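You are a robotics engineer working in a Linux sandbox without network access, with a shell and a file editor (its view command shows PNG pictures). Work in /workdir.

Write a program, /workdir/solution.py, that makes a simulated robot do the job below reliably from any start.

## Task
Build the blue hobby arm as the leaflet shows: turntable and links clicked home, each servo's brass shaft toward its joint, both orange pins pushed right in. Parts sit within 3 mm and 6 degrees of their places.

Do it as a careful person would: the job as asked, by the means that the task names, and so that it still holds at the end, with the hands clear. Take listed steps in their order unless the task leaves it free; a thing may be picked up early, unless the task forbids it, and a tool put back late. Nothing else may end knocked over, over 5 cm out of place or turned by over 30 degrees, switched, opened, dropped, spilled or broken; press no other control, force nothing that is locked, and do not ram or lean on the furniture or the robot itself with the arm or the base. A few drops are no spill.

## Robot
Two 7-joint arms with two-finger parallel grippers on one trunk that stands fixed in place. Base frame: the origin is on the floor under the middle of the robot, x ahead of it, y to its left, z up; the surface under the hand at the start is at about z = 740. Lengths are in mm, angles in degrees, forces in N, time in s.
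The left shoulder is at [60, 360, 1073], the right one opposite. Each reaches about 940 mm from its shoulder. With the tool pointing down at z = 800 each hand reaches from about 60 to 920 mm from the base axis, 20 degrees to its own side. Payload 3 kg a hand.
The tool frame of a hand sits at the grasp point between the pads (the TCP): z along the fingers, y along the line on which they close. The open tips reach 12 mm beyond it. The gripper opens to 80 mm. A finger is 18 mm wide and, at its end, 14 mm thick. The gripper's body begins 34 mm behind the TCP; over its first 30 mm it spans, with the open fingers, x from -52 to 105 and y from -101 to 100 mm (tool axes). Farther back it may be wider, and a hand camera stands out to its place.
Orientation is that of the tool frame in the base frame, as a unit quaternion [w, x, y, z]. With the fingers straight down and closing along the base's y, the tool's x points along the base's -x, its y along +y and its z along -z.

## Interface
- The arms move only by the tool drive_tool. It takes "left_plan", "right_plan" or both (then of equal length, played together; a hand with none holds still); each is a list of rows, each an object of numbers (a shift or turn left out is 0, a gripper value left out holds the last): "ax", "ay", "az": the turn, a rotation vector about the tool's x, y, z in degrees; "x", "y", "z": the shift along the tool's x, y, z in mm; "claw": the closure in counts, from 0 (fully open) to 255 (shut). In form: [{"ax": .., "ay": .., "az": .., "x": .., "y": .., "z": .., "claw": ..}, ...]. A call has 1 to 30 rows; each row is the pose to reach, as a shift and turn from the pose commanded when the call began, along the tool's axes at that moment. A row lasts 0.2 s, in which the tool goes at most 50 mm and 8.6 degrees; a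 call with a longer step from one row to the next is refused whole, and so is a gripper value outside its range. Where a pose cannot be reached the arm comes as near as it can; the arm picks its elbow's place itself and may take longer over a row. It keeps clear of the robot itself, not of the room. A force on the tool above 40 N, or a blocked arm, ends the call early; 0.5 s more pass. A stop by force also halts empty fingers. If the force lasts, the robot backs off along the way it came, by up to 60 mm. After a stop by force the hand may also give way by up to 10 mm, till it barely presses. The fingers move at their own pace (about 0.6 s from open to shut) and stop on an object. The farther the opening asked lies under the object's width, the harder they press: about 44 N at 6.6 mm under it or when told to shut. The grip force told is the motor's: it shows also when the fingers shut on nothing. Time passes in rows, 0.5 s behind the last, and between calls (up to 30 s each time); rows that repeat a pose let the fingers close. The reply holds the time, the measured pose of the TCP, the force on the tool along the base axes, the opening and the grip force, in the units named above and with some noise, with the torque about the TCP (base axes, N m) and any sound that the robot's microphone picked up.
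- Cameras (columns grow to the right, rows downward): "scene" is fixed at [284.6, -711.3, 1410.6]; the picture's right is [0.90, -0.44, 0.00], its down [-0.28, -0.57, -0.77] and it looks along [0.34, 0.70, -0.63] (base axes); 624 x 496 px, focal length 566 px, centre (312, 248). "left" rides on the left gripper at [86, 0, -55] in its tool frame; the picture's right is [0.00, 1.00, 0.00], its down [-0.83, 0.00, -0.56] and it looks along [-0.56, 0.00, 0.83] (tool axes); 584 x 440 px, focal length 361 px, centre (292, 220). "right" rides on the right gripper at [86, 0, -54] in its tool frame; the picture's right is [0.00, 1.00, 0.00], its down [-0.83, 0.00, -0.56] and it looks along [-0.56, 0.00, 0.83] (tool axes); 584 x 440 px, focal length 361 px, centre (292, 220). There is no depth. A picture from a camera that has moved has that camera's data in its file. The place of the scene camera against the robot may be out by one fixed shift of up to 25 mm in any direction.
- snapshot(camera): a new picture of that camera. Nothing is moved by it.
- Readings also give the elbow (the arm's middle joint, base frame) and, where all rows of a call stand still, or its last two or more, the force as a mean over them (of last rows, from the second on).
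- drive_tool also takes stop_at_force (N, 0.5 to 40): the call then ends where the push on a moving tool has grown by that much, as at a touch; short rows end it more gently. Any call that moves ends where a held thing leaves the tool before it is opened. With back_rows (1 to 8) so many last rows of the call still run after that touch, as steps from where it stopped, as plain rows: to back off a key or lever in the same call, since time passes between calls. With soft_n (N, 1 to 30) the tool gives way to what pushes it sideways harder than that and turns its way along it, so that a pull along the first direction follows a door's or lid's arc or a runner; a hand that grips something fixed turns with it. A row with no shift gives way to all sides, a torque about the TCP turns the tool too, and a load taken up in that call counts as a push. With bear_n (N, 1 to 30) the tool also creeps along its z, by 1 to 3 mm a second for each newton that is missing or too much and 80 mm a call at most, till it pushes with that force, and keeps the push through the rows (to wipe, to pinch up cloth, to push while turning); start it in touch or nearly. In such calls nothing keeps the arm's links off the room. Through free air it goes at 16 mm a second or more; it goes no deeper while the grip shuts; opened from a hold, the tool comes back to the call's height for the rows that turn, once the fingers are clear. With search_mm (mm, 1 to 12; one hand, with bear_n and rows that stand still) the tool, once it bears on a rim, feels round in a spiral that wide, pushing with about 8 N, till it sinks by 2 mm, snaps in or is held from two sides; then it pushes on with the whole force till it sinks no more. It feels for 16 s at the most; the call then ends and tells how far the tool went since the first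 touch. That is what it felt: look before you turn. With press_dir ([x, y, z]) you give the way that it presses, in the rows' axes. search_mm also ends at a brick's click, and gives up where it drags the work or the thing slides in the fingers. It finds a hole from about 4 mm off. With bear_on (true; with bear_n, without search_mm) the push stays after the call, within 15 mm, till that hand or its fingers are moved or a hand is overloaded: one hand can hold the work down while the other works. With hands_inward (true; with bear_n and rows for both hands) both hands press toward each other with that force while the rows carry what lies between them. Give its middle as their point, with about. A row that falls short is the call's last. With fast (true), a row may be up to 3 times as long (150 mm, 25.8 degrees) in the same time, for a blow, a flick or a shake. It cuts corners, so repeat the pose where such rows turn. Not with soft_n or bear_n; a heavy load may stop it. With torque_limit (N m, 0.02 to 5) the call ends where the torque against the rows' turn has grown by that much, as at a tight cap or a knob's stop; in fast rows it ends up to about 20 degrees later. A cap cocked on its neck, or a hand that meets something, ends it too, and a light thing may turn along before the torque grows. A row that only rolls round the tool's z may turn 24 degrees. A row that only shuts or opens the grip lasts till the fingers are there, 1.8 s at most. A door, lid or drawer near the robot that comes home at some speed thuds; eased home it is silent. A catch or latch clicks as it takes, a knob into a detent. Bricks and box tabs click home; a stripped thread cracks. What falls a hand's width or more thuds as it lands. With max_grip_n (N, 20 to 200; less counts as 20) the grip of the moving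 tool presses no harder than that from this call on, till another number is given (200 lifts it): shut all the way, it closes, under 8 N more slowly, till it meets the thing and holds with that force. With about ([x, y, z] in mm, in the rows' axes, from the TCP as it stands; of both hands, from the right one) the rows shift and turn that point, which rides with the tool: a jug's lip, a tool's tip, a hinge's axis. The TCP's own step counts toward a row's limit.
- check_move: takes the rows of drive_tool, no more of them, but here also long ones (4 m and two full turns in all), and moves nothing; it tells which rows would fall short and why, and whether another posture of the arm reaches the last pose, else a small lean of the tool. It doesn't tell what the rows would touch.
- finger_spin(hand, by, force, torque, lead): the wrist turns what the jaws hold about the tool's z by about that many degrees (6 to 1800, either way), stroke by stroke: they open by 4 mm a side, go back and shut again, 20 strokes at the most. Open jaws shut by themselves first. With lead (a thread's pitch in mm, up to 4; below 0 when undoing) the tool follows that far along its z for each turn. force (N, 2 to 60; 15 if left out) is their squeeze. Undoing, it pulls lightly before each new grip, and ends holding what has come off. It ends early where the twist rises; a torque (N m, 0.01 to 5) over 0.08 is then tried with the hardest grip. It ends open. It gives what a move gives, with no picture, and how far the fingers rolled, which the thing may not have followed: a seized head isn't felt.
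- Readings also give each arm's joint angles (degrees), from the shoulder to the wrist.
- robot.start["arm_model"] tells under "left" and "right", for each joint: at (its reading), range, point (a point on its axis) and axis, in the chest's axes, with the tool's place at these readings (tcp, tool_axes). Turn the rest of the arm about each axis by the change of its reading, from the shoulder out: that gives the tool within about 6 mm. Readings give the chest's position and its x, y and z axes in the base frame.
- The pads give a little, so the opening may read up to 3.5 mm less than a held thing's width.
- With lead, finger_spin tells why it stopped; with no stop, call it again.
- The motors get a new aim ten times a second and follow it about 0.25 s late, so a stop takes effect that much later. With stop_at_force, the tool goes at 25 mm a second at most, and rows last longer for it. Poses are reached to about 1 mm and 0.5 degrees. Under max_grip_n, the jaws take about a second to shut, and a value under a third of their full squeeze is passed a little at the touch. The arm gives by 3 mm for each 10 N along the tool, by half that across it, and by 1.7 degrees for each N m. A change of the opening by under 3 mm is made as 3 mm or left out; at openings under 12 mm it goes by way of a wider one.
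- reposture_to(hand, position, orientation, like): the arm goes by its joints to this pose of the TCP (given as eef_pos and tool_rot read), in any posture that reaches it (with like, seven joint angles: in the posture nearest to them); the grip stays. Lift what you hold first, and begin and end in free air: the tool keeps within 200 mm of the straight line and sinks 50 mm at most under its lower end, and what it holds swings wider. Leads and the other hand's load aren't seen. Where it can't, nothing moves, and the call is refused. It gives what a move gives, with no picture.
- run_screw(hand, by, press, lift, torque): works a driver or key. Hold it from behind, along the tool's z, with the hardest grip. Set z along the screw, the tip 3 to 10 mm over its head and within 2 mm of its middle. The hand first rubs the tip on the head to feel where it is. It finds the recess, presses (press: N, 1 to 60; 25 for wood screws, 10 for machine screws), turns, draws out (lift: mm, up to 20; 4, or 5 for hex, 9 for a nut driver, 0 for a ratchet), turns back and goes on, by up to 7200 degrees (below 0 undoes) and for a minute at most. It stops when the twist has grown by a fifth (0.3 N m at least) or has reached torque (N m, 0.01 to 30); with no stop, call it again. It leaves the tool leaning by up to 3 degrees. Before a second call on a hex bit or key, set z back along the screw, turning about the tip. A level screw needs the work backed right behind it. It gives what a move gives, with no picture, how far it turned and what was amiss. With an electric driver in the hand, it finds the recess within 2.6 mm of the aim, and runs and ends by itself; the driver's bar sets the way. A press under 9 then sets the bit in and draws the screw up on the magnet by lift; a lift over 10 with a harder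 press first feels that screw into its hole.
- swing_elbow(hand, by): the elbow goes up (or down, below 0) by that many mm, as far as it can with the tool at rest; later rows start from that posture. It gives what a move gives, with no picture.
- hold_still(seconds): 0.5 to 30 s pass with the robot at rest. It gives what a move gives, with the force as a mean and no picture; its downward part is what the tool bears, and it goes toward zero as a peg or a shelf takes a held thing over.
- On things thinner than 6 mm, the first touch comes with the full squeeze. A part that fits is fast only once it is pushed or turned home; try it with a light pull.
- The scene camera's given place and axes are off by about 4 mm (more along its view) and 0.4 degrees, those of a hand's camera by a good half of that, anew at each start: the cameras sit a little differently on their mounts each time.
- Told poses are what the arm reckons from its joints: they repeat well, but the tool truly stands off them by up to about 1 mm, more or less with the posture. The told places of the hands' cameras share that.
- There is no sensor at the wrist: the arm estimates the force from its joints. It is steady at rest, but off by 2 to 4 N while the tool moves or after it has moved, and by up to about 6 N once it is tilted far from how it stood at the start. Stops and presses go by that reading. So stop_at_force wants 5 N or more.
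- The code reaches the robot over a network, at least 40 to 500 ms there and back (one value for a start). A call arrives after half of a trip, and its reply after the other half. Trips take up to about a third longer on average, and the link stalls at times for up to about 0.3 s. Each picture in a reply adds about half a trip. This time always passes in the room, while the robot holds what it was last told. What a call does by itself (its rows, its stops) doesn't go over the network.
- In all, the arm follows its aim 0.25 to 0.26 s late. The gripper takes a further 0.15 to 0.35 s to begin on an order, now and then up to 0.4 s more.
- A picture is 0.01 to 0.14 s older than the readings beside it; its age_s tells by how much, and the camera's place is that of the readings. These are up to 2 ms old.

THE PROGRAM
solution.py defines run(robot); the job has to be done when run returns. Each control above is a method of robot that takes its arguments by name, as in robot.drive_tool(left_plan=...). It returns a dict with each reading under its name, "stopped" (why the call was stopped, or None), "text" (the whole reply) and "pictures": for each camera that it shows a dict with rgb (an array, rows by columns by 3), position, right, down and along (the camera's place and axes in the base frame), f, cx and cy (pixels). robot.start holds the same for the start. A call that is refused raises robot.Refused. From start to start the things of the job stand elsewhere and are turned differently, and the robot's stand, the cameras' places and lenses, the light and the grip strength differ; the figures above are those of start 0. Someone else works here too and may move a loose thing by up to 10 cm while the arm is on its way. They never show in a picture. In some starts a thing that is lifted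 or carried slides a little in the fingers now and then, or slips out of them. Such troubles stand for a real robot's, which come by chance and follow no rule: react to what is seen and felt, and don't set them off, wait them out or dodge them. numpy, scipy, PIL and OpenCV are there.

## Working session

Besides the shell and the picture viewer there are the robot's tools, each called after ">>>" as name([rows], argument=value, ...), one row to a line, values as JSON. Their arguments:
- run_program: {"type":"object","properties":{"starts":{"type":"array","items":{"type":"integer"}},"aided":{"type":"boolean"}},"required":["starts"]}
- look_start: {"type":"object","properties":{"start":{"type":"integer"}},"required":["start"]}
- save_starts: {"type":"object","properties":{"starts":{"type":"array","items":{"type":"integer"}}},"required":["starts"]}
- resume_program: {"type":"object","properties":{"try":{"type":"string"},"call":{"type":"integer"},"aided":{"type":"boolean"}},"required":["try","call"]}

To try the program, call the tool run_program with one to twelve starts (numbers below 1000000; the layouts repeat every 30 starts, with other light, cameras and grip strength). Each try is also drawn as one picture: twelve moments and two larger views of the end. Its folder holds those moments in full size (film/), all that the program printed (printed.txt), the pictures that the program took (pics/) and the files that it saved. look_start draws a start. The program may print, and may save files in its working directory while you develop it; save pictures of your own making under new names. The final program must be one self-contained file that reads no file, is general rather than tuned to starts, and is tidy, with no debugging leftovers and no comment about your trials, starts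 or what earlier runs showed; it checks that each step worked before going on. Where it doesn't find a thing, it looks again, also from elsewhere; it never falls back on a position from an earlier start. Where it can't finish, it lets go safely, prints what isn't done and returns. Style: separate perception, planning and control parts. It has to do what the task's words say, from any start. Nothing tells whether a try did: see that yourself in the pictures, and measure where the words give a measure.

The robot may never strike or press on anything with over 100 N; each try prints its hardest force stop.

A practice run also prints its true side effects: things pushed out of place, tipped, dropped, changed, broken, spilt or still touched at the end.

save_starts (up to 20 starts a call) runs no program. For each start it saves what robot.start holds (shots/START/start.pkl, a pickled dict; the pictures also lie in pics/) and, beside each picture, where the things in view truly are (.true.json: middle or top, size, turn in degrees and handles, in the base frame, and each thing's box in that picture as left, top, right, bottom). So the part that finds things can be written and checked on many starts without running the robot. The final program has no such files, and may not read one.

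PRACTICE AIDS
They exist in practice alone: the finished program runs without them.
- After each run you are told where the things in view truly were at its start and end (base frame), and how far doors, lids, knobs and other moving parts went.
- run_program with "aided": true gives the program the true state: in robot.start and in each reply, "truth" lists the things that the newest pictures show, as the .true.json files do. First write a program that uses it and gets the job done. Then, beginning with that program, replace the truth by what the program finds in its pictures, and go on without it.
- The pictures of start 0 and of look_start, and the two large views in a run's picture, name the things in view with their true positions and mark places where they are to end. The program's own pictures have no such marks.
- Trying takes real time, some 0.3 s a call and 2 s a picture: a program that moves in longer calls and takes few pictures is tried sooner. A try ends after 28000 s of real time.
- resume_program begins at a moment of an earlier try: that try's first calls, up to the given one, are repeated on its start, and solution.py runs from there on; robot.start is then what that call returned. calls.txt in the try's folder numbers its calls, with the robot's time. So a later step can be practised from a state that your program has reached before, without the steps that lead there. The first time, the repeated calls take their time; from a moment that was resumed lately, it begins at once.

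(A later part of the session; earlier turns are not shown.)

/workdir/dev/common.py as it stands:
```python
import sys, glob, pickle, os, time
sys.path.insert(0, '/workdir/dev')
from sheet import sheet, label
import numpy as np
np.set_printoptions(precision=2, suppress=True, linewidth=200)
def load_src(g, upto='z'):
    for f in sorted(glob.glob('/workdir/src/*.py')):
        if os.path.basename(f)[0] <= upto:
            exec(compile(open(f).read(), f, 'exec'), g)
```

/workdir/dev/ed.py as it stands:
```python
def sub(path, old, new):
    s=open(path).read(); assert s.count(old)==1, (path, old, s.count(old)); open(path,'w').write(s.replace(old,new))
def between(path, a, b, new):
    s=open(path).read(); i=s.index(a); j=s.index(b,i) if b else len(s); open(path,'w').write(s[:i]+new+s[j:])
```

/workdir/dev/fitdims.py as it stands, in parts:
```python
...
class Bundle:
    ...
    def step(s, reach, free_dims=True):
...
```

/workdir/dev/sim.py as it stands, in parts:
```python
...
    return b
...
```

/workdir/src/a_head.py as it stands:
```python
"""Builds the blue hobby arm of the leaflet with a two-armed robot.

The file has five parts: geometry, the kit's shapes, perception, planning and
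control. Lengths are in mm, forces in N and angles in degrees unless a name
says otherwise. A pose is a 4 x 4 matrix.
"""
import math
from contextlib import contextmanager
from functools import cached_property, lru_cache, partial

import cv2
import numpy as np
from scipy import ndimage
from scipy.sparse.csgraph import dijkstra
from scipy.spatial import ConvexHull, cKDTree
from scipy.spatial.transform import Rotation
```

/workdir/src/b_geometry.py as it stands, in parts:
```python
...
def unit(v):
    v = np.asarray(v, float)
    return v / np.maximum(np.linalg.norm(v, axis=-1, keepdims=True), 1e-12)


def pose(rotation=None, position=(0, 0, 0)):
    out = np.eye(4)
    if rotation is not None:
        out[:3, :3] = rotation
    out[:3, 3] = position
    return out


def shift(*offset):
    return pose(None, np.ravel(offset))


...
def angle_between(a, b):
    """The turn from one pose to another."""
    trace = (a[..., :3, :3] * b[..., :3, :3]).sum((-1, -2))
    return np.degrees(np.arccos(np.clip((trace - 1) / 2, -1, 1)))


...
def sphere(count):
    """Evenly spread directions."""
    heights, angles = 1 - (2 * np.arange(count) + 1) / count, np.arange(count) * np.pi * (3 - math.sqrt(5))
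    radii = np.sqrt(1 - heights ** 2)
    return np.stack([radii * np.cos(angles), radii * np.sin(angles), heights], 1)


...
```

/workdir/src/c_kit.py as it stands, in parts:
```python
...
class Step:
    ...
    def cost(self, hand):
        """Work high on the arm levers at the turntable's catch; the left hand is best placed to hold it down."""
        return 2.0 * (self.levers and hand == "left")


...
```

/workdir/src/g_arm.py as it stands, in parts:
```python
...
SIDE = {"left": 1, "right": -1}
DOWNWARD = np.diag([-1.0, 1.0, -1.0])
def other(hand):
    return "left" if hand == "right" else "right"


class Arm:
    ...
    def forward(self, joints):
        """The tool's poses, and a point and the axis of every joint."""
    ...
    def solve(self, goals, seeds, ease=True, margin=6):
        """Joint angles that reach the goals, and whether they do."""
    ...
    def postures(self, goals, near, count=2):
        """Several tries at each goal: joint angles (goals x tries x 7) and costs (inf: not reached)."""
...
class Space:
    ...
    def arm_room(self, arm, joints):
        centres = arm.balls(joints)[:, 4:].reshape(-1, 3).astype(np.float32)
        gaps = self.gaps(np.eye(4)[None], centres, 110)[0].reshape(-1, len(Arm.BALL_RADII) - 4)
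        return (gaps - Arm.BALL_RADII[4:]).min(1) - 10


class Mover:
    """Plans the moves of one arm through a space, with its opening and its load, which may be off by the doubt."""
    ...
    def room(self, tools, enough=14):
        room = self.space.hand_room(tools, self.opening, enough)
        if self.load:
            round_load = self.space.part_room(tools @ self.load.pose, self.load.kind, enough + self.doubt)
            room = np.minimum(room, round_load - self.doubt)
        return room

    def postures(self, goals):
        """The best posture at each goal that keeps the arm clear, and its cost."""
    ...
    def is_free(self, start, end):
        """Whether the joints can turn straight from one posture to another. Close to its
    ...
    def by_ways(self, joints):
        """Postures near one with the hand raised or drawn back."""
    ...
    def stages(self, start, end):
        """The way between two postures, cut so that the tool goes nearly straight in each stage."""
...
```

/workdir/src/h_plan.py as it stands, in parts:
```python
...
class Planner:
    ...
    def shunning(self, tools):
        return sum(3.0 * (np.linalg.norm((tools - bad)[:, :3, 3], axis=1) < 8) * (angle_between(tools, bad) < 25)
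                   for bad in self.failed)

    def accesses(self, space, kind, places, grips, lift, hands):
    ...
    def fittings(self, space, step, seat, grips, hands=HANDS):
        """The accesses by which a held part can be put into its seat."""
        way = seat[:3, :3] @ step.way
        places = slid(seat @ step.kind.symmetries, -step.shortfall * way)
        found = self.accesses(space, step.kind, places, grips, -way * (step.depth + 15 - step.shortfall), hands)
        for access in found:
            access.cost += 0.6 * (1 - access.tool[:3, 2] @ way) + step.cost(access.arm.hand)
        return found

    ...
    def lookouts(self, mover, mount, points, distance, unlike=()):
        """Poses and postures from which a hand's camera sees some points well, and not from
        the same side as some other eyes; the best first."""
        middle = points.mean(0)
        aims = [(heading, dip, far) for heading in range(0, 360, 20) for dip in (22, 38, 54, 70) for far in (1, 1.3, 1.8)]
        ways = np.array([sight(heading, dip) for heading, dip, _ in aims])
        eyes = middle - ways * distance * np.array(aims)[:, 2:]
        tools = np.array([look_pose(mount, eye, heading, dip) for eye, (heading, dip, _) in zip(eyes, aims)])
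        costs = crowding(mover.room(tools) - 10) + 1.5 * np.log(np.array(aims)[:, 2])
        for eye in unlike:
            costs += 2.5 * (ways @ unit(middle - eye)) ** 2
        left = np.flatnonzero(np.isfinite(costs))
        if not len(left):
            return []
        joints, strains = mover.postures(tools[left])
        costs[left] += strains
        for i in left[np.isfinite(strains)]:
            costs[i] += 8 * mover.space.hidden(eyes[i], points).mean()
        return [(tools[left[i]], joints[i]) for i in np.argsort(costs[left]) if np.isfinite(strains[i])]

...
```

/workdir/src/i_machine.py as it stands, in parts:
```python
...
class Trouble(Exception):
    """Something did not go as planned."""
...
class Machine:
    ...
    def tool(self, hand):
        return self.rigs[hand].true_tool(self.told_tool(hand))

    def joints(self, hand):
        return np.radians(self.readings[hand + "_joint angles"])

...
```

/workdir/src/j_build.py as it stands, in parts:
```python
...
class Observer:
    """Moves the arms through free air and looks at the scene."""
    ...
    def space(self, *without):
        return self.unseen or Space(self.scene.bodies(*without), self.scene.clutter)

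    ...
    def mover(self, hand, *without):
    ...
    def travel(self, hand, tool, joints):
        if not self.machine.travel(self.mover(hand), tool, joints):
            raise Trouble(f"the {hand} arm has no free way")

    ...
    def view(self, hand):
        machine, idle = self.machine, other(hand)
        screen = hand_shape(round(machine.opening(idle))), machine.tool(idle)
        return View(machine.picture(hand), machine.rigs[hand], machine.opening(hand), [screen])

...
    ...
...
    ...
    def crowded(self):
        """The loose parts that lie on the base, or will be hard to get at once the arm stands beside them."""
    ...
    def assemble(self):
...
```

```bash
        """Corrects where the load sits in the jaws; the first view is the holder's. Returns the match."""
        before, match = self.load.pose, self.scene.in_jaws(self.load, views, wobble)
        self.grip = Grip(inverse(self.load.pose), self.grip.width, is_rough=not match.is_sound)
        if not match.is_sound or self.load.kind.apart(before, self.load.pose) > 4:
            raise Trouble(f"the {self.load.kind.name} has slid in the jaws")
        return match

    def close_on(self, hand, grip, goal, retreat, opening):
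        """Takes open jaws to a pose and shuts them. If they do not hold the thing as they should, they go back."""
        machine = self.machine
        machine.glide(hand, slid(goal, 0.6 * retreat))
        if machine.feel(hand, goal) < 2.5:
            machine.set_opening(hand, 0)
            if grip.explains(machine.opening(hand)):
                return
            machine.set_opening(hand, opening)
        machine.glide(hand, slid(goal, retreat))
        raise Trouble("the jaws missed")

    def grasp(self, thing, pick, views):
        """Picks a thing up."""
        machine, hand, planned = self.machine, pick.arm.hand, thing.pose
        self.park(other(hand))
        machine.set_opening(hand, pick.opening)
        with self.attempt(pick.tool):
            self.travel(hand, slid(pick.tool, pick.retreat), pick.joints)
        view = self.view(hand)
        match, on_thing = self.review(thing, views + [view]), inverse(planned) @ pick.tool
        room = self.space().hand_room((thing.pose @ on_thing)[None], pick.opening)[0]
        if room < -0.6 or thing.kind.apart(planned, thing.pose) > 6:
            raise Trouble(f"the {thing.kind.name} lies otherwise than it seemed")
        with self.attempt(pick.tool):
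            self.close_on(hand, pick.grip, match.as_seen(view) @ on_thing, pick.retreat, pick.opening)
        self.scene.things.remove(thing)
        self.take(hand, thing.kind, pick.grip)
        machine.feel(hand, slid(machine.tool(hand), pick.lift), 15, 0)
        self.check_load()

    def release(self, access):
        """Lets go of the load, draws the hand back, and returns the part as a thing of the scene."""
        machine, hand, thing = self.machine, self.holder, self.held
        machine.set_opening(hand, access.opening)
        self.scene.things.append(thing)
        self.holder = self.load = self.grip = None
        machine.feel(hand, slid(machine.tool(hand), access.retreat), 12, 4)
        return thing

    def lay_down(self):
        """Lays the load on a bare spot."""
        hand, grip = self.holder, self.grip
        laying = best_of(self.planner.layings(self.space(), self.held, [grip], [hand], self.scene.base))
        if not laying:
            raise Trouble(f"there is no place for the {self.load.kind.name}")
        self.park(other(hand))
        with self.attempt(laying.tool):
            self.travel(hand, slid(laying.tool, (1.3 if grip.is_rough else 0.6) * laying.lift), laying.joints)
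        self.check_load()
        short = self.machine.feel(hand, laying.tool, 5)
        thing = self.release(laying)
        if grip.is_rough or short > 4:
            self.forget(thing)

    def hand_over(self, handover):
        """Passes the load to the other hand."""
        machine, giver, taker, grip = self.machine, self.holder, other(self.holder), handover.taker.grip
        opening, back = grip.opening(Handover.SPARE), shift(-Access.RETREAT * Z)
        with self.attempt(handover.taker.tool):
            self.park(taker)
            self.travel(giver, handover.where @ self.grip.tool, handover.postures[0])
            self.check_load()
            machine.set_opening(taker, opening)
            self.travel(taker, handover.where @ grip.tool @ back, handover.postures[1])
            self.check_load()
            views = [self.view(giver), self.view(taker)]
            goal = self.see_load(views, ARM_WOBBLE).as_seen(views[1]) @ grip.tool
            self.close_on(taker, grip, goal, -Access.RETREAT * goal[:3, 2], opening)
        machine.set_opening(giver, self.grip.opening(Handover.SPARE))
        self.take(taker, self.load.kind, grip)
        machine.feel(giver, machine.tool(giver) @ back, 12, 4)
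        self.check_load()

    def set_aside(self, thing, views):
        """Moves a loose thing to a bare spot; returns whether there was a way to pick it up."""
        space = self.space(thing)
        for find_picks in (self.planner.picks, self.planner.rough_picks):
            picks = varied(find_picks(space, thing), 24)
            layings = self.planner.layings(space, thing, [pick.grip for pick in picks], HANDS, self.scene.base)
            plan = best_of(pairings(picks, layings))
            if plan:
                self.grasp(thing, plan.chosen[0], views)
                self.lay_down()
                return True
        return False


class Fitter(Handler):
    """Puts parts into their seats, presses them home and checks them."""

    def joint_points(self, step, part):
        """Points on a part and on its parent near the place where they meet."""
        points = np.vstack([part.probes, self.scene.parent(step).probes])
        order = np.argsort(np.linalg.norm(points - self.scene.seat(step)[:3, 3], axis=1))
        return points[order[:len(points) * 2 // 3]]

    def line_up(self, step, fitting, hands):
        """Brings the load straight before its seat, by sight; returns the tool's pose at which it is in."""
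        machine, hand, parent = self.machine, self.holder, self.scene.parent(step)
        on_parent = inverse(parent.pose) @ fitting.thing.pose
        for _ in range(4):
            views = [self.view(eye) for eye in hands]
            self.scene.anchor(parent, views, [self.held.body])
            match, place = self.see_load(views, NO_WOBBLE), parent.pose @ on_parent
            goal = machine.tool(hand) @ inverse(views[0].tool) @ place @ self.grip.tool
            _, aside, angle = misplacement(step, place, match.pose)
            if aside < 2 and angle < 2:
                break
            machine.glide(hand, slid(goal, fitting.lift), 4)
        return goal

    def poke(self, hand, touches, way):
        """Brings shut jaws to just before the first of some touches that they can get to. Returns the tool's pose
        at the touch, or None."""
        for _, tool, joints in touches:
            self.machine.set_opening(hand, 0)
            if self.machine.travel(self.mover(hand), slid(tool, -30 * way), joints):
                return tool
        return None

    @contextmanager
    def steadied(self, step, hand, tools):
        """While a hand works high on the arm, at some poses, the other holds the turntable down if it can."""
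        machine, helper, touch = self.machine, other(hand), None
        if step.levers:
            turntable = self.scene.part(TURNTABLE)
            touches = self.planner.touches(self.helper(hand, tools, turntable), turntable, FAR_EDGE, -Z, 0)
            touch = self.poke(helper, touches, -Z)
        if touch is not None:
            machine.glide(helper, slid(touch, 3 * Z), 5)
            machine.lean(helper, 22)
        try:
            yield
        finally:
            if touch is not None:
                machine.glide(helper, slid(touch, 38 * Z), 5)

    def insert(self, step, fitting, goal):
        """Slides the load, which is lined up, into its seat."""
        machine, hand, way = self.machine, self.holder, -unit(fitting.lift)
        for before in (4, 7, 10, 12.5):
            machine.glide(hand, slid(goal, fitting.lift + before * way), 2)
        self.check_load()
        unloaded, end = machine.force(hand), slid(goal, -(1.5 if step.clicks else 0.5) * way)
        for _ in range(3):
            if machine.feel(hand, end, 6, 30) < 1.8 or np.linalg.norm(machine.force(hand) - unloaded) > 3.5:
                break
        self.check_load()
        if (end - machine.tool(hand))[:3, 3] @ way > 3:
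            machine.glide(hand, slid(goal, fitting.lift), 5)
            raise Trouble(f"the {step.kind.name} does not go in")

    def fit(self, step, fitting):
        """Puts the load into its seat, and returns it as a thing of the scene."""
        machine, hand = self.machine, self.holder
        self.park(other(hand))
        with self.attempt(fitting.tool):
            self.travel(hand, slid(fitting.tool, fitting.lift), fitting.joints)
        self.check_load()
        tools = [fitting.tool, slid(fitting.tool, fitting.retreat)]
        eye = (machine.tool(hand) @ machine.rigs[hand].mount)[:3, 3]
        watched = self.look_at(self.helper(hand, tools), self.joint_points(step, self.held), 170, [eye])
        self.check_load()
        goal = self.line_up(step, fitting, [hand, other(hand)][:1 + watched])
        with self.steadied(step, hand, tools):
            self.insert(step, fitting, goal)
            return self.release(fitting)

    def press(self, step, part, force):
        """Pushes a part with the fingertips: with a force till it snaps in, or with none just as far as its seat.
        Returns whether it snapped."""
        machine, seat = self.machine, self.scene.seat(step)
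        way = seat[:3, :3] @ step.way
        out = (seat - part.pose)[:3, 3] @ way
        touches = {hand: self.planner.touches(Mover(arm, self.space(part), arm.home, 0), part, step.button, way, out)
                   for hand, arm in machine.arms.items()}
        hand = min(HANDS, key=lambda hand: step.cost(hand) + (touches[hand][0][0] if touches[hand] else np.inf))
        self.park(other(hand))
        touch = self.poke(hand, touches[hand], way)
        if touch is None:
            return False
        view = self.view(hand)
        self.scene.anchor(self.scene.parent(step), [view], [])
        touch = machine.tool(hand) @ inverse(view.tool) @ touch
        with self.steadied(step, hand, [touch]):
            for before in (14, 8, 3):
                machine.glide(hand, slid(touch, -before * way), 4)
            if not force:
                machine.feel(hand, slid(touch, (out - 0.5) * way), 6)
            snapped = force > 0 and machine.push(hand, way, force)
            machine.glide(hand, slid(touch, -30 * way), 6)
        return snapped

    def click_again(self):
        """After a catch was heard to let go, presses on the parts, from the lowest up, till one snaps in."""
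        self.machine.popped = False
        for step, part in zip(STEPS, self.scene.built[1:]):
            if (step.clicks or step.kind is LARGE_SERVO) and self.press(step, part, 32):
                return

    def measure(self, step, part):
        """How far a part that was put in stands out of its seat, or None if it is not seen in it."""
        earlier = []
        for _ in range(2):
            earlier = self.close_views(self.joint_points(step, part), 2, 170, earlier)
            out = self.scene.standing_out(step, part, earlier)
            if out is not None:
                return out
        return None

    def finish(self, step, part):
        """Checks a part that was put in, and presses it till it is home."""
        fast = not step.clicks
        for force in (31, 35, 35, None):
            out = self.measure(step, part)
            if out is not None and out < 1.0 and (fast or not force):
                return
            if out is not None and force:
                fast |= self.press(step, part, force * step.clicks)
            else:
                raise Trouble(f"the {step.kind.name} is not home")


class Builder(Fitter):
    """Goes through the leaflet's steps."""

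    def __init__(self, robot):
        super().__init__(robot)
        self.in_the_way = []

    @property
    def steps_left(self):
        return STEPS[len(self.scene.built) - 1:] if self.scene else STEPS

    @property
    def meeting_spot(self):
        return np.array([self.scene.base.centre[0] - 220, 0, TABLE + 150])

    def deliver(self, step):
        """Puts the load in, or else passes it to the other hand, or else lays it down."""
        space, seat, planner = self.space(), self.scene.seat(step), self.planner
        fitting = best_of(planner.fittings(space, step, seat, [self.grip], [self.holder]))
        if fitting:
            part = self.fit(step, fitting)
            if self.machine.popped:
                self.click_again()
            self.finish(step, part)
            return self.scene.built.append(part)
        holding = Access(self.machine.arms[self.holder], space, self.load, self.grip, Z, None, 0)
        holding.extra = 0
        takers = planner.fittings(space, step, seat, grips_of(step.kind), [other(self.holder)])
        handover = best_of(handovers([holding], takers, self.meeting_spot))
        return self.hand_over(handover) if handover else self.lay_down()

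    def best_pick(self, space, step, seat, picks):
        """The pick that leads to a fitting at the least cost, by itself or through a handover, or None."""
        direct = self.planner.direct(space, step, seat, picks)
        options = [(direct.cost + direct.extra, direct.chosen[0])] if direct else []
        if picks and (not direct or options[0][0] > 7):
            takers = self.planner.fittings(space, step, seat, grips_of(step.kind))
            handover = best_of(handovers(picks, takers, self.meeting_spot))
            options += [(handover.cost + handover.extra + 1, handover.giver)] if handover else []
        return min(options, key=lambda option: option[0], default=(0, None))[1]

    def make_room(self, point, wanted):
        """Sets aside a loose thing near a point, other than the one that is wanted."""
        nearness = {thing: np.linalg.norm(thing.probes - point, axis=1).min() for thing in self.scene.loose()}
        for thing in sorted(nearness, key=nearness.get):
            if thing is not wanted and nearness[thing] < 150 and self.set_aside(thing, self.inspect(thing)):
                return
        raise Trouble(f"there is no room to work on the {wanted.kind.name}")

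    def fetch(self, step):
        """Picks up the part for a step; where that cannot lead to its seat, moves it or what is in the way."""
        seat = self.scene.seat(step)
        if not self.scene.loose(step.kind):
            return self.find(step.kind, seat[:3, 3])
        thing = min(self.scene.loose(step.kind), key=lambda thing: np.linalg.norm(thing.centre - seat[:3, 3]))
        views, space = self.inspect(thing), self.space(thing)
        out, aside, _ = misplacement(step, seat, thing.pose)
        is_in = aside < 6 and out < step.depth
        lift = -(seat[:3, :3] @ step.way) * (step.depth + 15) if is_in else 60 * Z
        pick = self.best_pick(space, step, seat, self.planner.picks(space, thing, lift))
        if pick:
            self.grasp(thing, pick, views)
        elif not best_of(self.planner.fittings(space, step, seat, grips_of(step.kind))):
            self.make_room(seat[:3, 3], thing)
        elif not self.set_aside(thing, views):
            self.make_room(thing.centre, thing)

    def access_cost(self, step, seat, thing, space, later):
        """What it costs to get a part from a space to its seat in a later one."""
        picks = self.planner.picks(space, thing)
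        plan = self.planner.direct(later, step, seat, picks) or best_of(picks)
        return plan.cost + plan.extra + 5 * isinstance(plan, Access) if plan else np.inf

    def crowded(self):
        """The loose parts that lie on the base, or will be hard to get at once the arm stands beside them."""
        base, waiting = self.scene.base, self.scene.loose()
        seats, standing, found = {BASE: base.pose}, [], []
        for step in STEPS:
            seat = seats[step.kind] = seats[step.parent] @ step.seat
            distances = {thing: np.linalg.norm((thing.probes - base.centre)[:, :2], axis=1).min()
                         for thing in waiting if thing.kind is step.kind}
            thing = min(distances, key=distances.get, default=None)
            if thing and standing and distances[thing] < 190:
                space = self.space(thing, *set(self.scene.loose()) - set(waiting))
                later = space.plus(*standing)
                costs = [self.access_cost(step, seat, thing, each, later) for each in (space, later)]
                found += [thing] * bool(distances[thing] < 50 or costs[1] > costs[0] + 1)
            waiting = [each for each in waiting if each is not thing]
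            standing.append((step.kind.shape, seat))
        return found

    def advance(self, step):
        """Does the next thing that leads on to a step."""
        self.check_load()
        if self.load and self.load.kind is step.kind and not self.grip.is_rough:
            self.deliver(step)
        elif self.load:
            self.lay_down()
        elif self.last_seen:
            self.find(*self.last_seen.popitem())
        elif self.machine.popped:
            self.click_again()
        elif self.in_the_way:
            thing = self.in_the_way[0]
            if thing not in self.scene.things or not self.set_aside(thing, self.inspect(thing)):
                del self.in_the_way[0]
        else:
            self.fetch(step)

    def build(self):
        self.survey()
        self.in_the_way = self.crowded()
        self.assemble()

    def assemble(self):
        for step in self.steps_left:
            tries = 20 + 4 * len(self.in_the_way)
            while step in self.steps_left:
                if not tries:
                    raise Trouble(f"the {step.kind.name} could not be fitted")
                try:
                    tries -= 1
                    self.advance(step)
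                except Trouble as trouble:
                    print(f"Trying again: {trouble}.")
        if self.machine.popped:
            self.click_again()
        for step, part in zip(STEPS, self.scene.built[1:]):
            if step.kind is PIN:
                self.finish(step, part)

    def withdraw(self):
        """Lays down what is still held, and takes both hands clear."""
        for action in [self.lay_down] * bool(self.load) + [partial(self.park, hand) for hand in 2 * HANDS]:
            try:
                action()
            except Trouble as trouble:
                print(f"While withdrawing: {trouble}.")


def run(robot):
    builder = Builder(robot)
    try:
        builder.build()
        print("The arm is built.")
    except Trouble as trouble:
        parts = ", ".join(step.kind.name for step in builder.steps_left)
        print(f"Not done: {trouble}. Still to be fitted: {parts or 'nothing'}.")
    builder.withdraw()
''')
sub('src/a_head.py','cached_property, lru_cache','cached_property, lru_cache, partial')
sub('src/h_plan.py','def look_pose(','''def sight(heading, dip):
    return (turn(Z, heading) @ turn(Y, dip))[:3, 0]


def look_pose(''')
sub('src/h_plan.py','np.array([(turn(Z, heading) @ turn(Y, dip))[:3, 0] for heading, dip, _ in aims])','np.array([sight(heading, dip) for heading, dip, _ in aims])')
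open('src/ff_scene.py','a').write('''
    def standing_out(self, step, part, views):
        """Corrects the pose of a part that was put in. Returns how far it stands out of its seat, or None if the
        views do not show it in it."""
        self.anchor(self.parent(step), views, [])
        seat = self.seat(step)
        guesses = [shift((seat - part.pose)[:3, 3] * share) @ part.pose for share in (0, 1)]
        match = max((Match(part.kind, guess, views, self.bodies(part), slack=spreads(2, 3), wobble=NO_WOBBLE)
                     for guess in guesses), key=lambda match: match.merit)
        if not match.is_sound:
            return None
        part.pose = match.pose
        out, aside, angle = misplacement(step, seat, part.pose)
        return out if aside < 2.5 and angle < (5 if out < 1 else 9) else None
''')
# hooks
between('dev/hooks.py','def _measure(','def acc(','''def _measure(self, out, step, part, views):
    par = self.parent(step); overlay('measure', views, [(part.kind, part.pose), (par.kind, par.pose)], self.bodies(par, part))
    if out is None: log('NOT SEEN IN SEAT')
wrap(Scene, 'standing_out', _measure)
''')
s=open('dev/hooks.py').read()
s=s.replace("wrap(Worker, 'survey'","wrap(Observer, 'survey'").replace("wrap(Worker,","wrap(Handler,").replace("wrap(Builder, 'fit'","wrap(Fitter, 'fit'")
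s=s.replace("b.load.pose, b.width)","b.load.pose, b.grip.width, b.grip.is_rough), in_the_way=[sc.things.index(t) for t in b.in_the_way if t in sc.things]")
s=s.replace("    if st['load']: b.holder, b.load, b.width = st['load'][0], Thing(KINDS[st['load'][1]], st['load'][2]), st['load'][3]\n","    if st['load']: b.take(st['load'][0], KINDS[st['load'][1]], Grip(inverse(st['load'][2]), st['load'][3], 0, *st['load'][4:]))\n    b.in_the_way = [sc.things[i] for i in st.get('in_the_way', [])]\n")
s=s.replace("for name in ('fetch', 'deliver', 'set_aside'): wrap(Builder, name, None, checkpoint)","wrap(Builder, 'advance', None, checkpoint)\nwrap(Builder, 'crowded', lambda self, r: log('crowded', [t.kind.name for t in r]))")
s=s.replace("EXPERIMENT(b) if EXPERIMENT else b.assemble()","EXPERIMENT(b) if EXPERIMENT else (b.assemble(), b.withdraw())")
s=s.replace("w{a.grip.width} tilt","w{a.grip.width}{\" ROUGH\"*a.grip.is_rough} tilt")
open('dev/hooks.py','w').write(s)
EOF
cat > dev/sim.py <<'EOF'
"""Runs the whole logic on a cached world with a kinematic stand-in for the robot and perfect sight."""
from common import *
import copy, traceback, builtins
load_src(globals())
KINDS={k.name:k for k in list(globals().values()) if isinstance(k,Kind)}
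def tilt(T): return round(math.degrees(math.acos(np.clip(-T[2,2],-1,1))))
def load_world(s):
    T,cl,st,mounts=pickle.load(open(f'/workdir/dev/world{s}.pkl','rb')); c=Clutter.__new__(Clutter); c.__dict__=cl; c.distance=c.distance.astype(np.float32)
    return [Thing(KINDS[n],p) for n,p in T],c,st,mounts
OUT=[]; VERBOSE=os.environ.get('V')
def say(*a):
    OUT.append(' '.join(map(str,a)))
    if VERBOSE: builtins.print(*a,flush=True)
def print(*a): say('!!',' '.join(map(str,a)).replace('Trying again: ',''))
class Fake:
    class Refused(Exception): pass
    def __init__(s,st):
        s.arms={h:Arm(st,h) for h in HANDS}; s.q={h:s.arms[h].home.copy() for h in HANDS}; s.w={h:80 for h in HANDS}; s.shut=0
        s.start={**st,**s.read(),'pictures':{h:dict(right=X,down=Y,along=Z,position=X) for h in HANDS}}
    def read(s,text=''):
        r=dict(text=text,stopped=None)
        for h in HANDS:
            T=s.arms[h].forward(s.q[h])[0][0]
            r.update({h+'_eef_pos':T[:3,3],h+'_tool_rot':np.roll(Rotation.from_matrix(T[:3,:3]).as_quat(),1),h+'_joint angles':np.degrees(s.q[h]),h+'_grip_width':s.w[h],h+'_ft_force':[0,0,0]})
        return r
    def reposture_to(s,hand,position,orientation,like): s.q[hand]=np.radians(like); return s.read()
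    def drive_tool(s,left_plan=None,right_plan=None,**k):
        h,rows=('left',left_plan) if left_plan else ('right',right_plan); r=rows[-1]
        assert len(rows)<=30,len(rows)
        if 'claw' in r: s.w[h]=80*(1-r['claw']/255) or s.shut
        T=s.arms[h].forward(s.q[h])[0][0]@pose(Rotation.from_rotvec([r.get(a,0) for a in ('ax','ay','az')],degrees=True).as_matrix(),[r.get(a,0) for a in 'xyz'])
        q,ok=s.arms[h].solve(T[None],s.q[h],ease=False,margin=1)
        if not ok[0]: say('UNREACHED')
        s.q[h]=q[0]; return s.read()
class M:
    is_sound=True
    def __init__(s,p): s.pose=p
    def as_seen(s,v): return s.pose
    def fits(s,v): return True
class V:
    def __init__(s,b,h): s.tool=b.machine.tool(h); s.eye=(s.tool@b.machine.rigs[h].mount)[:3,3]
Observer.view=lambda b,h:V(b,h)
Scene.review=lambda s,t,v:M(t.pose); Scene.anchor=lambda *a:None; Scene.in_jaws=lambda s,l,v,w:M(v[0].tool@l.pose)
Scene.standing_out=lambda s,step,part,v:misplacement(step,s.seat(step),part.pose)[0]
LOST={}
def wrap(cls,name,before=None,after=None):
    f=getattr(cls,name)
    def g(self,*a,**k):
        if before: before(self,*a,**k)
        r=f(self,*a,**k)
        if after: after(self,r,*a,**k)
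        return r
    setattr(cls,name,g)
def ac(a): return f'{a.arm.hand[0]}{tilt(a.tool)}{"R"*a.grip.is_rough}'
def nm(k): return k.name.split()[-1][:4] if 'servo' not in k.name else k.name[:5]
wrap(Observer,'forget',lambda b,t:LOST.update({t.kind:t}))
def _search(s,kind,*a):
    if kind in LOST: s.things.append(LOST.pop(kind)); return True
Scene.search=_search
wrap(Handler,'close_on',lambda b,h,g,*a:setattr(b.machine.robot,'shut',g.width-1),lambda b,*a:setattr(b.machine.robot,'shut',0))
wrap(Handler,'grasp',lambda b,t,p,v:say(nm(t.kind)+':'+ac(p)))
wrap(Handler,'lay_down',lambda b:say('LAY'))
wrap(Handler,'hand_over',lambda b,h:say(f'HAND({h.cost+h.extra:.1f})'))
wrap(Fitter,'fit',lambda b,s,f:say('>'+ac(f)))
wrap(Fitter,'line_up',lambda b,s,f,h:len(h)<2 and say('unwatched'))
wrap(Fitter,'poke',None,lambda b,r,h,*a:r is None and say('nopoke'))
wrap(Observer,'close_views',None,lambda b,r,p,n,*a:len(r)<n and say('fewviews'))
def _press(b,r,step,part,f): part.pose=b.scene.seat(step)
wrap(Fitter,'press',None,_press); Machine.push=lambda *a:True
wrap(Builder,'advance',lambda b,s:T.__setitem__(0,time.time()),lambda b,r,s:time.time()-T[0]>25 and say(f'{time.time()-T[0]:.0f}s')); T=[0]
def make(s):
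    things,cl,st,mounts=load_world(s); b=Builder(Fake(st)); sc=b.scene=Scene.__new__(Scene)
    sc.things,sc.base,sc.built,sc.clutter=things,things[0],[things[0]],cl; b.unseen=None
    for h in HANDS: b.machine.rigs[h].mount=mounts[h]
    return b
def go(b,name):
    t0=time.time(); OUT.clear()
    try: b.in_the_way=b.crowded(); b.assemble(); b.withdraw(); say('DONE')
    except Trouble as t: say('FAILED',t)
    except Exception: say(traceback.format_exc()[-600:])
    builtins.print(f'{name}: {time.time()-t0:.0f}s',' '.join(OUT)[:1200],flush=True)
if __name__=='__main__':
    for s in sys.argv[1:]: go(make(s),s)
EOF
cd dev; export OMP_NUM_THREADS=1 OPENBLAS_NUM_THREADS=1; (timeout 560 python3 sim.py 0 2 3 > /tmp/a.txt 2>&1 &  timeout 560 python3 sim.py 6 12 20 > /tmp/b.txt 2>&1; wait); cat /tmp/a.txt /tmp/b.txt
```

```text
0: 77s pin:r15 LAY small:l20 LAY moto:l1 >l0 bear:l0 >l0 turn:l0 >l0 large:l0 >l0 arm:l24 HAND(1.8) >r40 unwatched pin:r15 >r47 !! the right arm cannot get out of the way. !! the right arm cannot get out of the way. !! the right arm cannot get out of the way. !! the right arm cannot get out of the way. !! the right arm cannot get out of the way. !! the right arm cannot get out of the way. !! the right arm cannot get out of the way. !! the right arm cannot get out of the way. !! the right arm cannot get out of the way. !! the right arm cannot get out of the way. !! the right arm cannot get out of the way. !! the right arm cannot get out of the way. !! the right arm cannot get out of the way. !! the right arm cannot get out of the way. !! the right arm cannot get out of the way. !! the right arm cannot get out of the way. !! the right arm cannot get out of the way. !! the right arm cannot get out of the way. !! the right arm cannot get out of the way. FAILED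 the joint pin could not be fitted
2: 112s moto:l0 >l0 bear:l0 >l0 turn:l10 >l10 large:l0 >l0 arm:l16 HAND(1.6) >r0 pin:r30 >r52 fore:r28R LAY fore:l7 HAND(3.5) >r40 pin:r0 >r0 small:r1 >r0 nopoke palm:r5 >r10 fing:r12 >r0 fing:r12 >r0 DONE
3: 62s arm:l24 LAY pin:l15 LAY moto:l0 >l0 bear:l0 >l0 turn:l10 >l10 large:l10 >l10 arm:r14 >r90 pin:r15 >r47 !! the right arm cannot get out of the way. !! the right arm cannot get out of the way. !! the right arm cannot get out of the way. !! the right arm cannot get out of the way. !! the right arm cannot get out of the way. !! the right arm cannot get out of the way. !! the right arm cannot get out of the way. !! the right arm cannot get out of the way. !! the right arm cannot get out of the way. !! the right arm cannot get out of the way. !! the right arm cannot get out of the way. !! the right arm cannot get out of the way. !! the right arm cannot get out of the way. !! the right arm cannot get out of the way. !! the right arm cannot get out of the way. !! the right arm cannot get out of the way. !! the right arm cannot get out of the way. !! the right arm cannot get out of the way. !! the right arm cannot get out of the way. FAILED the joint pin could not be fitted
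6: 107s small:l9 LAY palm:l15 LAY fing:r2 LAY moto:r1 >r0 bear:l0 >l0 turn:l0 >l0 large:l0 >l0 arm:l14R LAY arm:r14 >r90 pin:r30 >r52 fore:r10 >r10 pin:r15 >r15 small:r0 >r0 nopoke palm:r5 >r10 fing:r2 >r20 fing:r11 >r0 DONE
12: 92s palm:r25 LAY moto:l1 >l0 bear:l0 >l0 turn:l0 >l0 large:l0 >l0 arm:r31 HAND(1.6) >l20 pin:r15 >r47 fore:r3 HAND(5.8) >l90 nopoke pin:r0 >r0 small:r1 >r0 nopoke palm:r15 >r30 unwatched fing:r12 >r0 fing:r16 >r10 DONE
20: 124s small:r0 LAY fing:l2 LAY moto:r0 >r0 bear:l0 >l0 turn:l0 >l0 large:l0 >l0 arm:l28R LAY arm:r49 >r20 pin:l15 >l47 fore:r2 HAND(4.4) >l30 nopoke pin:r0 >r0 small:r0 >r0 nopoke palm:r20 >r10 fing:r12 >r0 fing:r12 >r0 DONE
```

```bash
cd /workdir/dev; cat > q5.py <<'EOF'
from sim import *
b=make(0)
def stop(self,hand):
    try: _park(self,hand)
    except Trouble:
        m=self.mover(hand); aside=pose(DOWNWARD,(330,580*SIDE[hand],1130)); (j,),(c,)=m.postures(aside[None])
        P=builtins.print
        P('now',np.degrees(m.joints).round(),'goal',np.degrees(j).round(),c,'room',m.room(self.machine.tool(hand)[None]),m.space.arm_room(m.arm,m.joints[None]),self.machine.tool(hand))
        P(np.degrees(m.arm.low),np.degrees(m.arm.high))
        for v in m.by_ways(m.joints): P(np.degrees(v).round(),m.room(m.arm.forward(v)[0]),m.space.arm_room(m.arm,v[None]),m.is_free(m.joints,v),m.is_free(v,j))
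        raise SystemExit
_park=Observer.park; Observer.park=stop
b.assemble()
EOF
export OMP_NUM_THREADS=1 OPENBLAS_NUM_THREADS=1; python3 q5.py
```

```text
Traceback (most recent call last):
  File "/workdir/dev/q5.py", line 13, in <module>
    b.assemble()
    ~~~~~~~~~~^^
  File "/workdir/src/j_build.py", line 536, in assemble
    raise Trouble(f"the {step.kind.name} could not be fitted")
sim.Trouble: the joint pin could not be fitted
```

```bash
cd /workdir/dev; sed -i 's/^b.assemble()/b.in_the_way=b.crowded(); b.assemble()/' q5.py; export OMP_NUM_THREADS=1 OPENBLAS_NUM_THREADS=1; python3 q5.py & (cat > q6.py <<'EOF'
from sim import *
b=make(0); go2=b.crowded; b.crowded=lambda:[]; go(b,'0 without crowded')
EOF
python3 q6.py | cut -c1-400); wait
```

```text
now [ 58.  57. -15.  69. -29.  80.  52.] goal [-19. -40. -17. 145. -11.  74. -29.] 0.33060908318751725 room [14.] [19.48] [[ -0.97  -0.     0.26 608.67]
 [ -0.18   0.71  -0.68  60.64]
 [ -0.18  -0.71  -0.68 850.9 ]
 [  0.     0.     0.     1.  ]]
[-164.  -99. -164.    6. -164.  -33. -209.] [164.  99. 164. 174. 164. 140. 119.]
[ 55.  50. -10.  70. -34.  86.  51.] [14.] [-48.41] True False
[ 55.  45.  -9.  67. -35.  92.  47.] [-27.1] [-100.57] False False
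[ 56.  28.  -8.  81. -37.  95.  47.] [-58.67] [-92.58] False True
[ 58.  24.  -9. 108. -37.  78.  61.] [9.05] [3.48] False False
[ 58.  57.  -9.  54. -32.  96.  49.] [14.] [-54.26] True False
[ 58.   3.  -5. 110. -38.  95.  53.] [-16.67] [25.] False True
[ 11. -11.   5. 132. -29.  80.  52.] [14.] [25.] False True
[ 11. -11.   5. 132.   1.  59.  52.] [14.] [25.] False True
0 without crowded: 91s moto:l1 >l0 bear:l0 >l0 turn:l0 >l0 large:l0 >l0 arm:l24 HAND(1.8) >r40 unwatched pin:r40R LAY !! the right arm has no free way. LAY !! the right arm has no free way. LAY !! the right arm has no free way. LAY !! the right arm has no free way. LAY !! the right arm has no free way. LAY !! the right arm has no free way. LAY !! the right arm has no free way. LAY !! the right arm
```

```bash
cd /workdir; python3 - <<'EOF'
import sys; sys.path.insert(0,'dev')
from ed import *
between('src/g_arm.py','    def is_free(self','    def stages(self','''    def is_free(self, start, end, margin):
        """Whether the joints can turn straight from one posture to another with a margin. Close to its
        ends, the way needs no more room than they have."""
        length = np.abs(end - start) @ (700, 700, 550, 550, 330, 300, 130)
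        shares = np.linspace(0, 1, int(length / (10 + margin)) + 3)
        joints = start + (end - start) * shares[:, None]
        room = np.minimum(self.room(self.arm.forward(joints)[0]), self.space.arm_room(self.arm, joints) + 10)
        allowed = np.minimum(room[0] + 0.05 * length * shares, room[-1] + 0.05 * length * (1 - shares)) - 0.5
        return bool((room >= np.minimum(allowed, margin)).all())

    def by_ways(self, joints, extra):
        """Postures near one with the hand raised or drawn back, or shifted by some extra offsets."""
        tool = self.arm.forward(joints)[0][0]
        back = unit(self.arm.points[0] - tool[:3, 3]) * (1, 1, 0)
        offsets = [70 * Z, 150 * Z, 240 * Z + 60 * back, 100 * Z + 140 * back, 40 * Z - 80 * tool[:3, 2],
                   280 * Z + 200 * back, *extra]
        goals = np.array([shift(offset) @ tool for offset in offsets])
        found, reached = self.arm.solve(goals, joints, margin=2)
        return [*found[reached], np.concatenate([self.arm.home[:4], joints[4:]]),
                np.concatenate([self.arm.home[:6], joints[6:]])]

    def path(self, goal, margin=12, extra=()):
        """Postures that lead to the goal through free air, or None."""
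        if self.is_free(self.joints, goal, margin):
            return [goal]
        vias = np.array(self.by_ways(self.joints, extra) + self.by_ways(goal, extra) + [self.arm.home])
        clear = (self.room(self.arm.forward(vias)[0]) > margin) & (self.space.arm_room(self.arm, vias) > margin - 10)
        nodes = np.vstack([self.joints, goal, vias[clear]])
        lengths = np.abs(nodes[:, None] - nodes) @ (2, 2, 1, 1.5, 0.5, 0.5, 0.3) + 0.5
        lengths[0, 1] = lengths[1, 0] = np.inf
        checked = set()
        for _ in range(150):
            before = dijkstra(lengths, indices=0, return_predecessors=True)[1]
            if before[1] < 0:
                break
            route = [1]
            while route[0]:
                route.insert(0, before[route[0]])
            for a, b in sorted(zip(route, route[1:]), key=min):
                if (a, b) not in checked and not self.is_free(nodes[a], nodes[b], margin):
                    lengths[a, b] = lengths[b, a] = np.inf
                    break
                checked.add((a, b))
            else:
                return list(nodes[route[1:]])
        return None

    def tight_path(self, goal):
        """Like path, but with less room to spare and more ways tried."""
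        mover = Mover(self.arm, self.space, self.joints, self.opening, self.load, self.doubt / 4)
        return mover.path(goal, 5, np.vstack([50 * sphere(16)[:9], 130 * sphere(16)[:9]]))

''')
between('src/i_machine.py','    def travel(self','        if path is None','''    def travel(self, mover, tool, joints, insist=False):
        """Takes an arm through free air to a pose, in the posture nearest to these joints; if it must, also by
        a tight way. Returns whether there was a way."""
        arm, hand = mover.arm, mover.arm.hand
        last = arm.solve(tool[None], joints, ease=False, margin=3)[0][0]
        path = mover.path(last) or (mover.tight_path(last) if insist else None)
''')
between('src/j_build.py','    def travel(self','    def view(self','''    def travel(self, hand, tool, joints):
        if not self.machine.travel(self.mover(hand), tool, joints, insist=True):
            raise Trouble(f"the {hand} arm has no free way")

    def try_travel(self, hand, tool, insist=False):
        """Goes to a pose in any posture; returns whether it could."""
        mover = self.mover(hand)
        (joints,), (cost,) = mover.postures(tool[None])
        return cost < np.inf and mover.room(tool[None])[0] > 5 and self.machine.travel(mover, tool, joints, insist)

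    def try_parking(self, hand, insist=False):
        aside = pose(DOWNWARD, (330, 580 * SIDE[hand], 1130))
        return np.linalg.norm((self.machine.tool(hand) - aside)[:3, 3]) < 20 or self.try_travel(hand, aside, insist)

    def park(self, hand):
        """Takes an arm to its own side; if the other is in the way, that goes first."""
        if not self.try_parking(hand):
            self.try_parking(other(hand))
            if not self.try_parking(hand, insist=True):
                raise Trouble(f"the {hand} arm cannot get out of the way")

''')
EOF
cd dev; export OMP_NUM_THREADS=1 OPENBLAS_NUM_THREADS=1; (timeout 560 python3 sim.py 0 3 9 15 > /tmp/a.txt 2>&1 &  (timeout 400 python3 sim.py 19 25 29; python3 q6.py) > /tmp/b.txt 2>&1; wait); cat /tmp/a.txt /tmp/b.txt | cut -c1-500
```

```text
0: 128s pin:r15 LAY small:l20 LAY moto:l1 >l0 bear:l0 >l0 turn:l0 >l0 large:l0 >l0 arm:l24 HAND(1.8) >r40 unwatched pin:r15 >r47 fore:r2 HAND(4.0) >l20 nopoke pin:r15 >r15 small:r0 >r0 nopoke palm:r25 >r40 unwatched fing:r12 >r0 fing:r12 >r0 DONE
3: 119s arm:l24 LAY pin:l15 LAY moto:l0 >l0 bear:l0 >l0 turn:l10 >l10 large:l10 >l10 arm:r14 >r90 pin:r15 >r47 fore:l20 HAND(2.4) >r30 pin:r0 >r0 small:r1 >r0 nopoke palm:r15 >r30 unwatched fing:r12 >r0 fing:r12 >r0 DONE
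9: 153s arm:r6 LAY moto:r0 >r0 bear:l0 >l0 turn:l0 >l0 large:l1 >l0 arm:r14 >r90 pin:r15 >r47 fore:r5 HAND(4.3) >l20 nopoke pin:r0 >r0 small:r0 >r0 nopoke palm:r5 >r10 fing:r52 >r40 !! the right arm has no free way. >r40 !! the right arm has no free way. >r40 !! the right arm has no free way. >r40 !! the right arm has no free way. >r40 !! the right arm has no free way. >r40 !! the right arm has no free way. >r40 !! the right arm has no free way. >r40 !! the right arm has no free way. >r40 !! the
15: 140s small:r20 LAY fing:l1 LAY fing:r2 LAY moto:l1 >l0 bear:l0 >l0 turn:l20 >l20 large:l0 >l0 arm:r4 HAND(1.6) >l0 pin:r15 >r47 fore:r3 HAND(4.8) >l20 unwatched nopoke pin:r15 >r15 small:r0 >r0 nopoke palm:r5 >r10 fing:l10 >l90 nopoke fing:r11 >r0 DONE
19: 134s pin:r15 LAY small:r0 LAY fing:l17 LAY moto:r1 >r0 bear:r0 >r0 turn:l10 >l10 large:l1 >l0 arm:l14 HAND(1.5) >r0 pin:r15 >r47 fore:r1 HAND(4.0) >l20 nopoke pin:r0 >r0 small:r0 >r0 nopoke palm:r4 >r10 fing:r12 >r0 fing:l0 HAND(5.5) >r90 DONE
25: 117s palm:r45 LAY fing:r2 LAY moto:l1 >l0 bear:l0 >l0 turn:l0 >l0 large:l20 >l20 arm:r1 >r0 pin:r15 >r47 fore:r1 >r0 pin:r0 >r0 small:r10 >r10 nopoke palm:r43 >r30 fing:r12 >r0 fing:r12 >r0 DONE
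29: 112s arm:l4 LAY moto:l1 >l0 bear:l0 >l0 turn:l20 >l20 large:r10 >r10 arm:r34 >r70 pin:r15 >r47 fore:r12 HAND(6.0) >l90 nopoke pin:r0 >r0 small:r10 >r10 nopoke palm:r5 >r10 fing:r32 >r20 fing:r8 >r20 DONE
0 without crowded: 127s moto:l1 >l0 bear:l0 >l0 turn:l0 >l0 large:l0 >l0 arm:l24 HAND(1.8) >r40 unwatched pin:r40R LAY pin:r15 >r47 fore:r2 HAND(4.0) >l20 nopoke pin:r15 >r15 small:r50 LAY small:r0 >r0 nopoke palm:r25 >r40 unwatched fing:r12 >r0 fing:r12 >r0 DONE
```

```bash
cd /workdir/dev; cat > q5.py <<'EOF'
from sim import *
P=builtins.print
b=make(sys.argv[1])
def look(self,mover,points,distance,unlike=()):
    r=_look(self,mover,points,distance,unlike)
    if not r:
        hand=mover.arm.hand; L=self.planner.lookouts(mover,self.machine.rigs[hand].mount,points,distance,unlike); m=self.mover(hand)
        P('lookouts',hand,len(L),[m.path(j) is not None for t,j in L[:25]], 'other',self.machine.tool(other(hand))[:3,2:].T.round(1).tolist(), np.degrees(self.machine.joints(other(hand))).round())
    return r
_look=Observer.look_at; Observer.look_at=look
def trav(self,hand,tool,joints):
    try: _t(self,hand,tool,joints)
    except Trouble:
        m=self.mover(hand); j,ok=m.arm.solve(tool[None],joints,ease=False,margin=3); j=j[0]
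        P('now',np.degrees(m.joints).round(),'goal',np.degrees(j).round(),ok,'room',m.room(np.array([self.machine.tool(hand),tool])),m.space.arm_room(m.arm,np.array([m.joints,j])),tool[:3,2:].T)
        for v in m.by_ways(j,()): P(np.degrees(v).round(),m.room(m.arm.forward(v)[0]),m.space.arm_room(m.arm,v[None]),m.is_free(j,v,12),m.is_free(v,m.joints,12))
        raise SystemExit
_t=Observer.travel; Observer.travel=trav
b.in_the_way=b.crowded(); b.assemble()
EOF
export OMP_NUM_THREADS=1 OPENBLAS_NUM_THREADS=1; python3 q5.py 9 > /tmp/a.txt 2>&1 & python3 q5.py 0 > /tmp/b.txt 2>&1; wait; cat /tmp/a.txt /tmp/b.txt
```

```text
now [   0.   24.   12.  131. -150.   30.  -22.] goal [  6.  16.   3. 119.  53.  51.  63.] [ True] room [ 4.21 10.8 ] [25. 25.] [[  -0.      0.64   -0.77]
 [ 626.04 -176.67  954.86]]
[  8.  10.   1. 118.  49.  57.  69.] [14.] [25.] True False
[  8.   4.  -0. 113.  45.  64.  77.] [14.] [25.] True False
[  4.  -9.   2. 116.  42.  73.  82.] [14.] [25.] True False
[  5. -15.   1. 142.  48.  60.  67.] [14.] [25.] False False
[  3.   7.  -0. 117.  46.  63.  69.] [14.] [25.] True False
[ -7. -33.   5. 132.  43.  85.  81.] [14.] [25.] False False
[  3. -25.   5. 142.  53.  51.  63.] [14.] [25.] False False
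[  3. -25.   5. 142.   2.  63.  63.] [14.] [25.] False False
lookouts left 0 [] other [[0.0, -0.6, -0.8], [654.2, 4.0, 899.0]] [ 41.  57.  -1.  56. -29.  94. -45.]
lookouts left 0 [] other [[0.0, -0.6, -0.8], [654.3, -91.8, 953.0]] [ 33.  39.   0.  80. -33.  86. -46.]
```

```bash
cd /workdir; python3 - <<'EOF'
import sys; sys.path.insert(0,'dev')
from ed import *
sub('src/h_plan.py','''            access.cost += 0.6 * (1 - access.tool[:3, 2] @ way) + step.cost(access.arm.hand)
''','''            hand, along = access.arm.hand, access.tool[:3, 2]
            access.cost += 0.6 * (1 - along @ way) + 1.5 * max(SIDE[hand] * along[1], 0) + step.cost(hand)
''')
sub('src/h_plan.py','''        return sum(3.0 * (np.linalg.norm((tools - bad)[:, :3, 3], axis=1) < 8) * (angle_between(tools, bad) < 25)
                   for bad in self.failed)
''','''        failures = sum((np.linalg.norm((tools - bad)[:, :3, 3], axis=1) < 8) & (angle_between(tools, bad) < 25)
                       for bad in self.failed)
        return np.where(failures > 1, np.inf, 3.0 * failures)
''')
sub('src/h_plan.py','''        aims = [(heading, dip, far) for heading in range(0, 360, 20) for dip in (22, 38, 54, 70) for far in (1, 1.3, 1.8)]
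''','''        aims = list(product(range(0, 360, 20), (22, 38, 54, 70), (1, 1.3, 1.8, 2.5)))
''')
sub('src/a_head.py','partial\n','partial\nfrom itertools import product\n')
EOF
cd dev; sed -i 's/for v in m.by_ways(j,()): .*/for v in m.by_ways(m.joints,()): P(np.degrees(v).round(),m.room(m.arm.forward(v)[0]),m.space.arm_room(m.arm,v[None]),m.is_free(m.joints,v,12),m.room(m.arm.forward(np.linspace(m.joints,v,9))[0]))/' q5.py
export OMP_NUM_THREADS=1 OPENBLAS_NUM_THREADS=1; python3 q5.py 9 > /tmp/a.txt 2>&1 & python3 q5.py 0 > /tmp/b.txt 2>&1; wait; cat /tmp/a.txt /tmp/b.txt
```

```text
now [   0.   24.   12.  131. -150.   30.  -22.] goal [  6.  16.   3. 119.  53.  51.  63.] [ True] room [ 4.21 10.8 ] [25. 25.] [[  -0.      0.64   -0.77]
 [ 626.04 -176.67  954.86]]
[  -4.   14.   15.  133. -143.   23.  -29.] [-5.11] [25.] False [ 4.21 -4.59 -8.13 -7.53 -5.27 -6.24 -4.85 -5.53 -5.11]
[   3.    4.    6.  133. -131.   14.  -41.] [14.] [25.] False [ 4.21 -9.09 -6.01 -7.75 -5.8   3.37 14.   14.   14.  ]
[   2.  -15.    3.  145. -105.    6.  -69.] [14.] [25.] False [ 4.21 -7.7  -7.5   5.05 14.   14.   14.   14.   14.  ]
[  16.   -8.   -5.  156. -146.   23.  -23.] [14.] [25.] False [ 4.21  2.09  2.74 14.   14.   14.   14.   14.   14.  ]
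[   7.    3.    7.  144. -142.   23.  -25.] [14.] [25.] False [ 4.21 -2.58 -2.21 -3.84  3.36 11.   14.   14.   14.  ]
[ -33.  -48.   28.  155. -122.  -24.  -45.] [14.] [25.] False [ 4.21 -6.24 14.   14.   14.   14.   14.   14.   14.  ]
[   3.  -25.    5.  142. -150.   30.  -22.] [14.] [25.] False [ 4.21 -8.67 -2.68 14.   14.   14.   14.   14.   14.  ]
[  3. -25.   5. 142.   2.  63. -22.] [14.] [25.] False [ 4.21 -9.1  14.   14.   14.   14.   14.   14.   14.  ]
```

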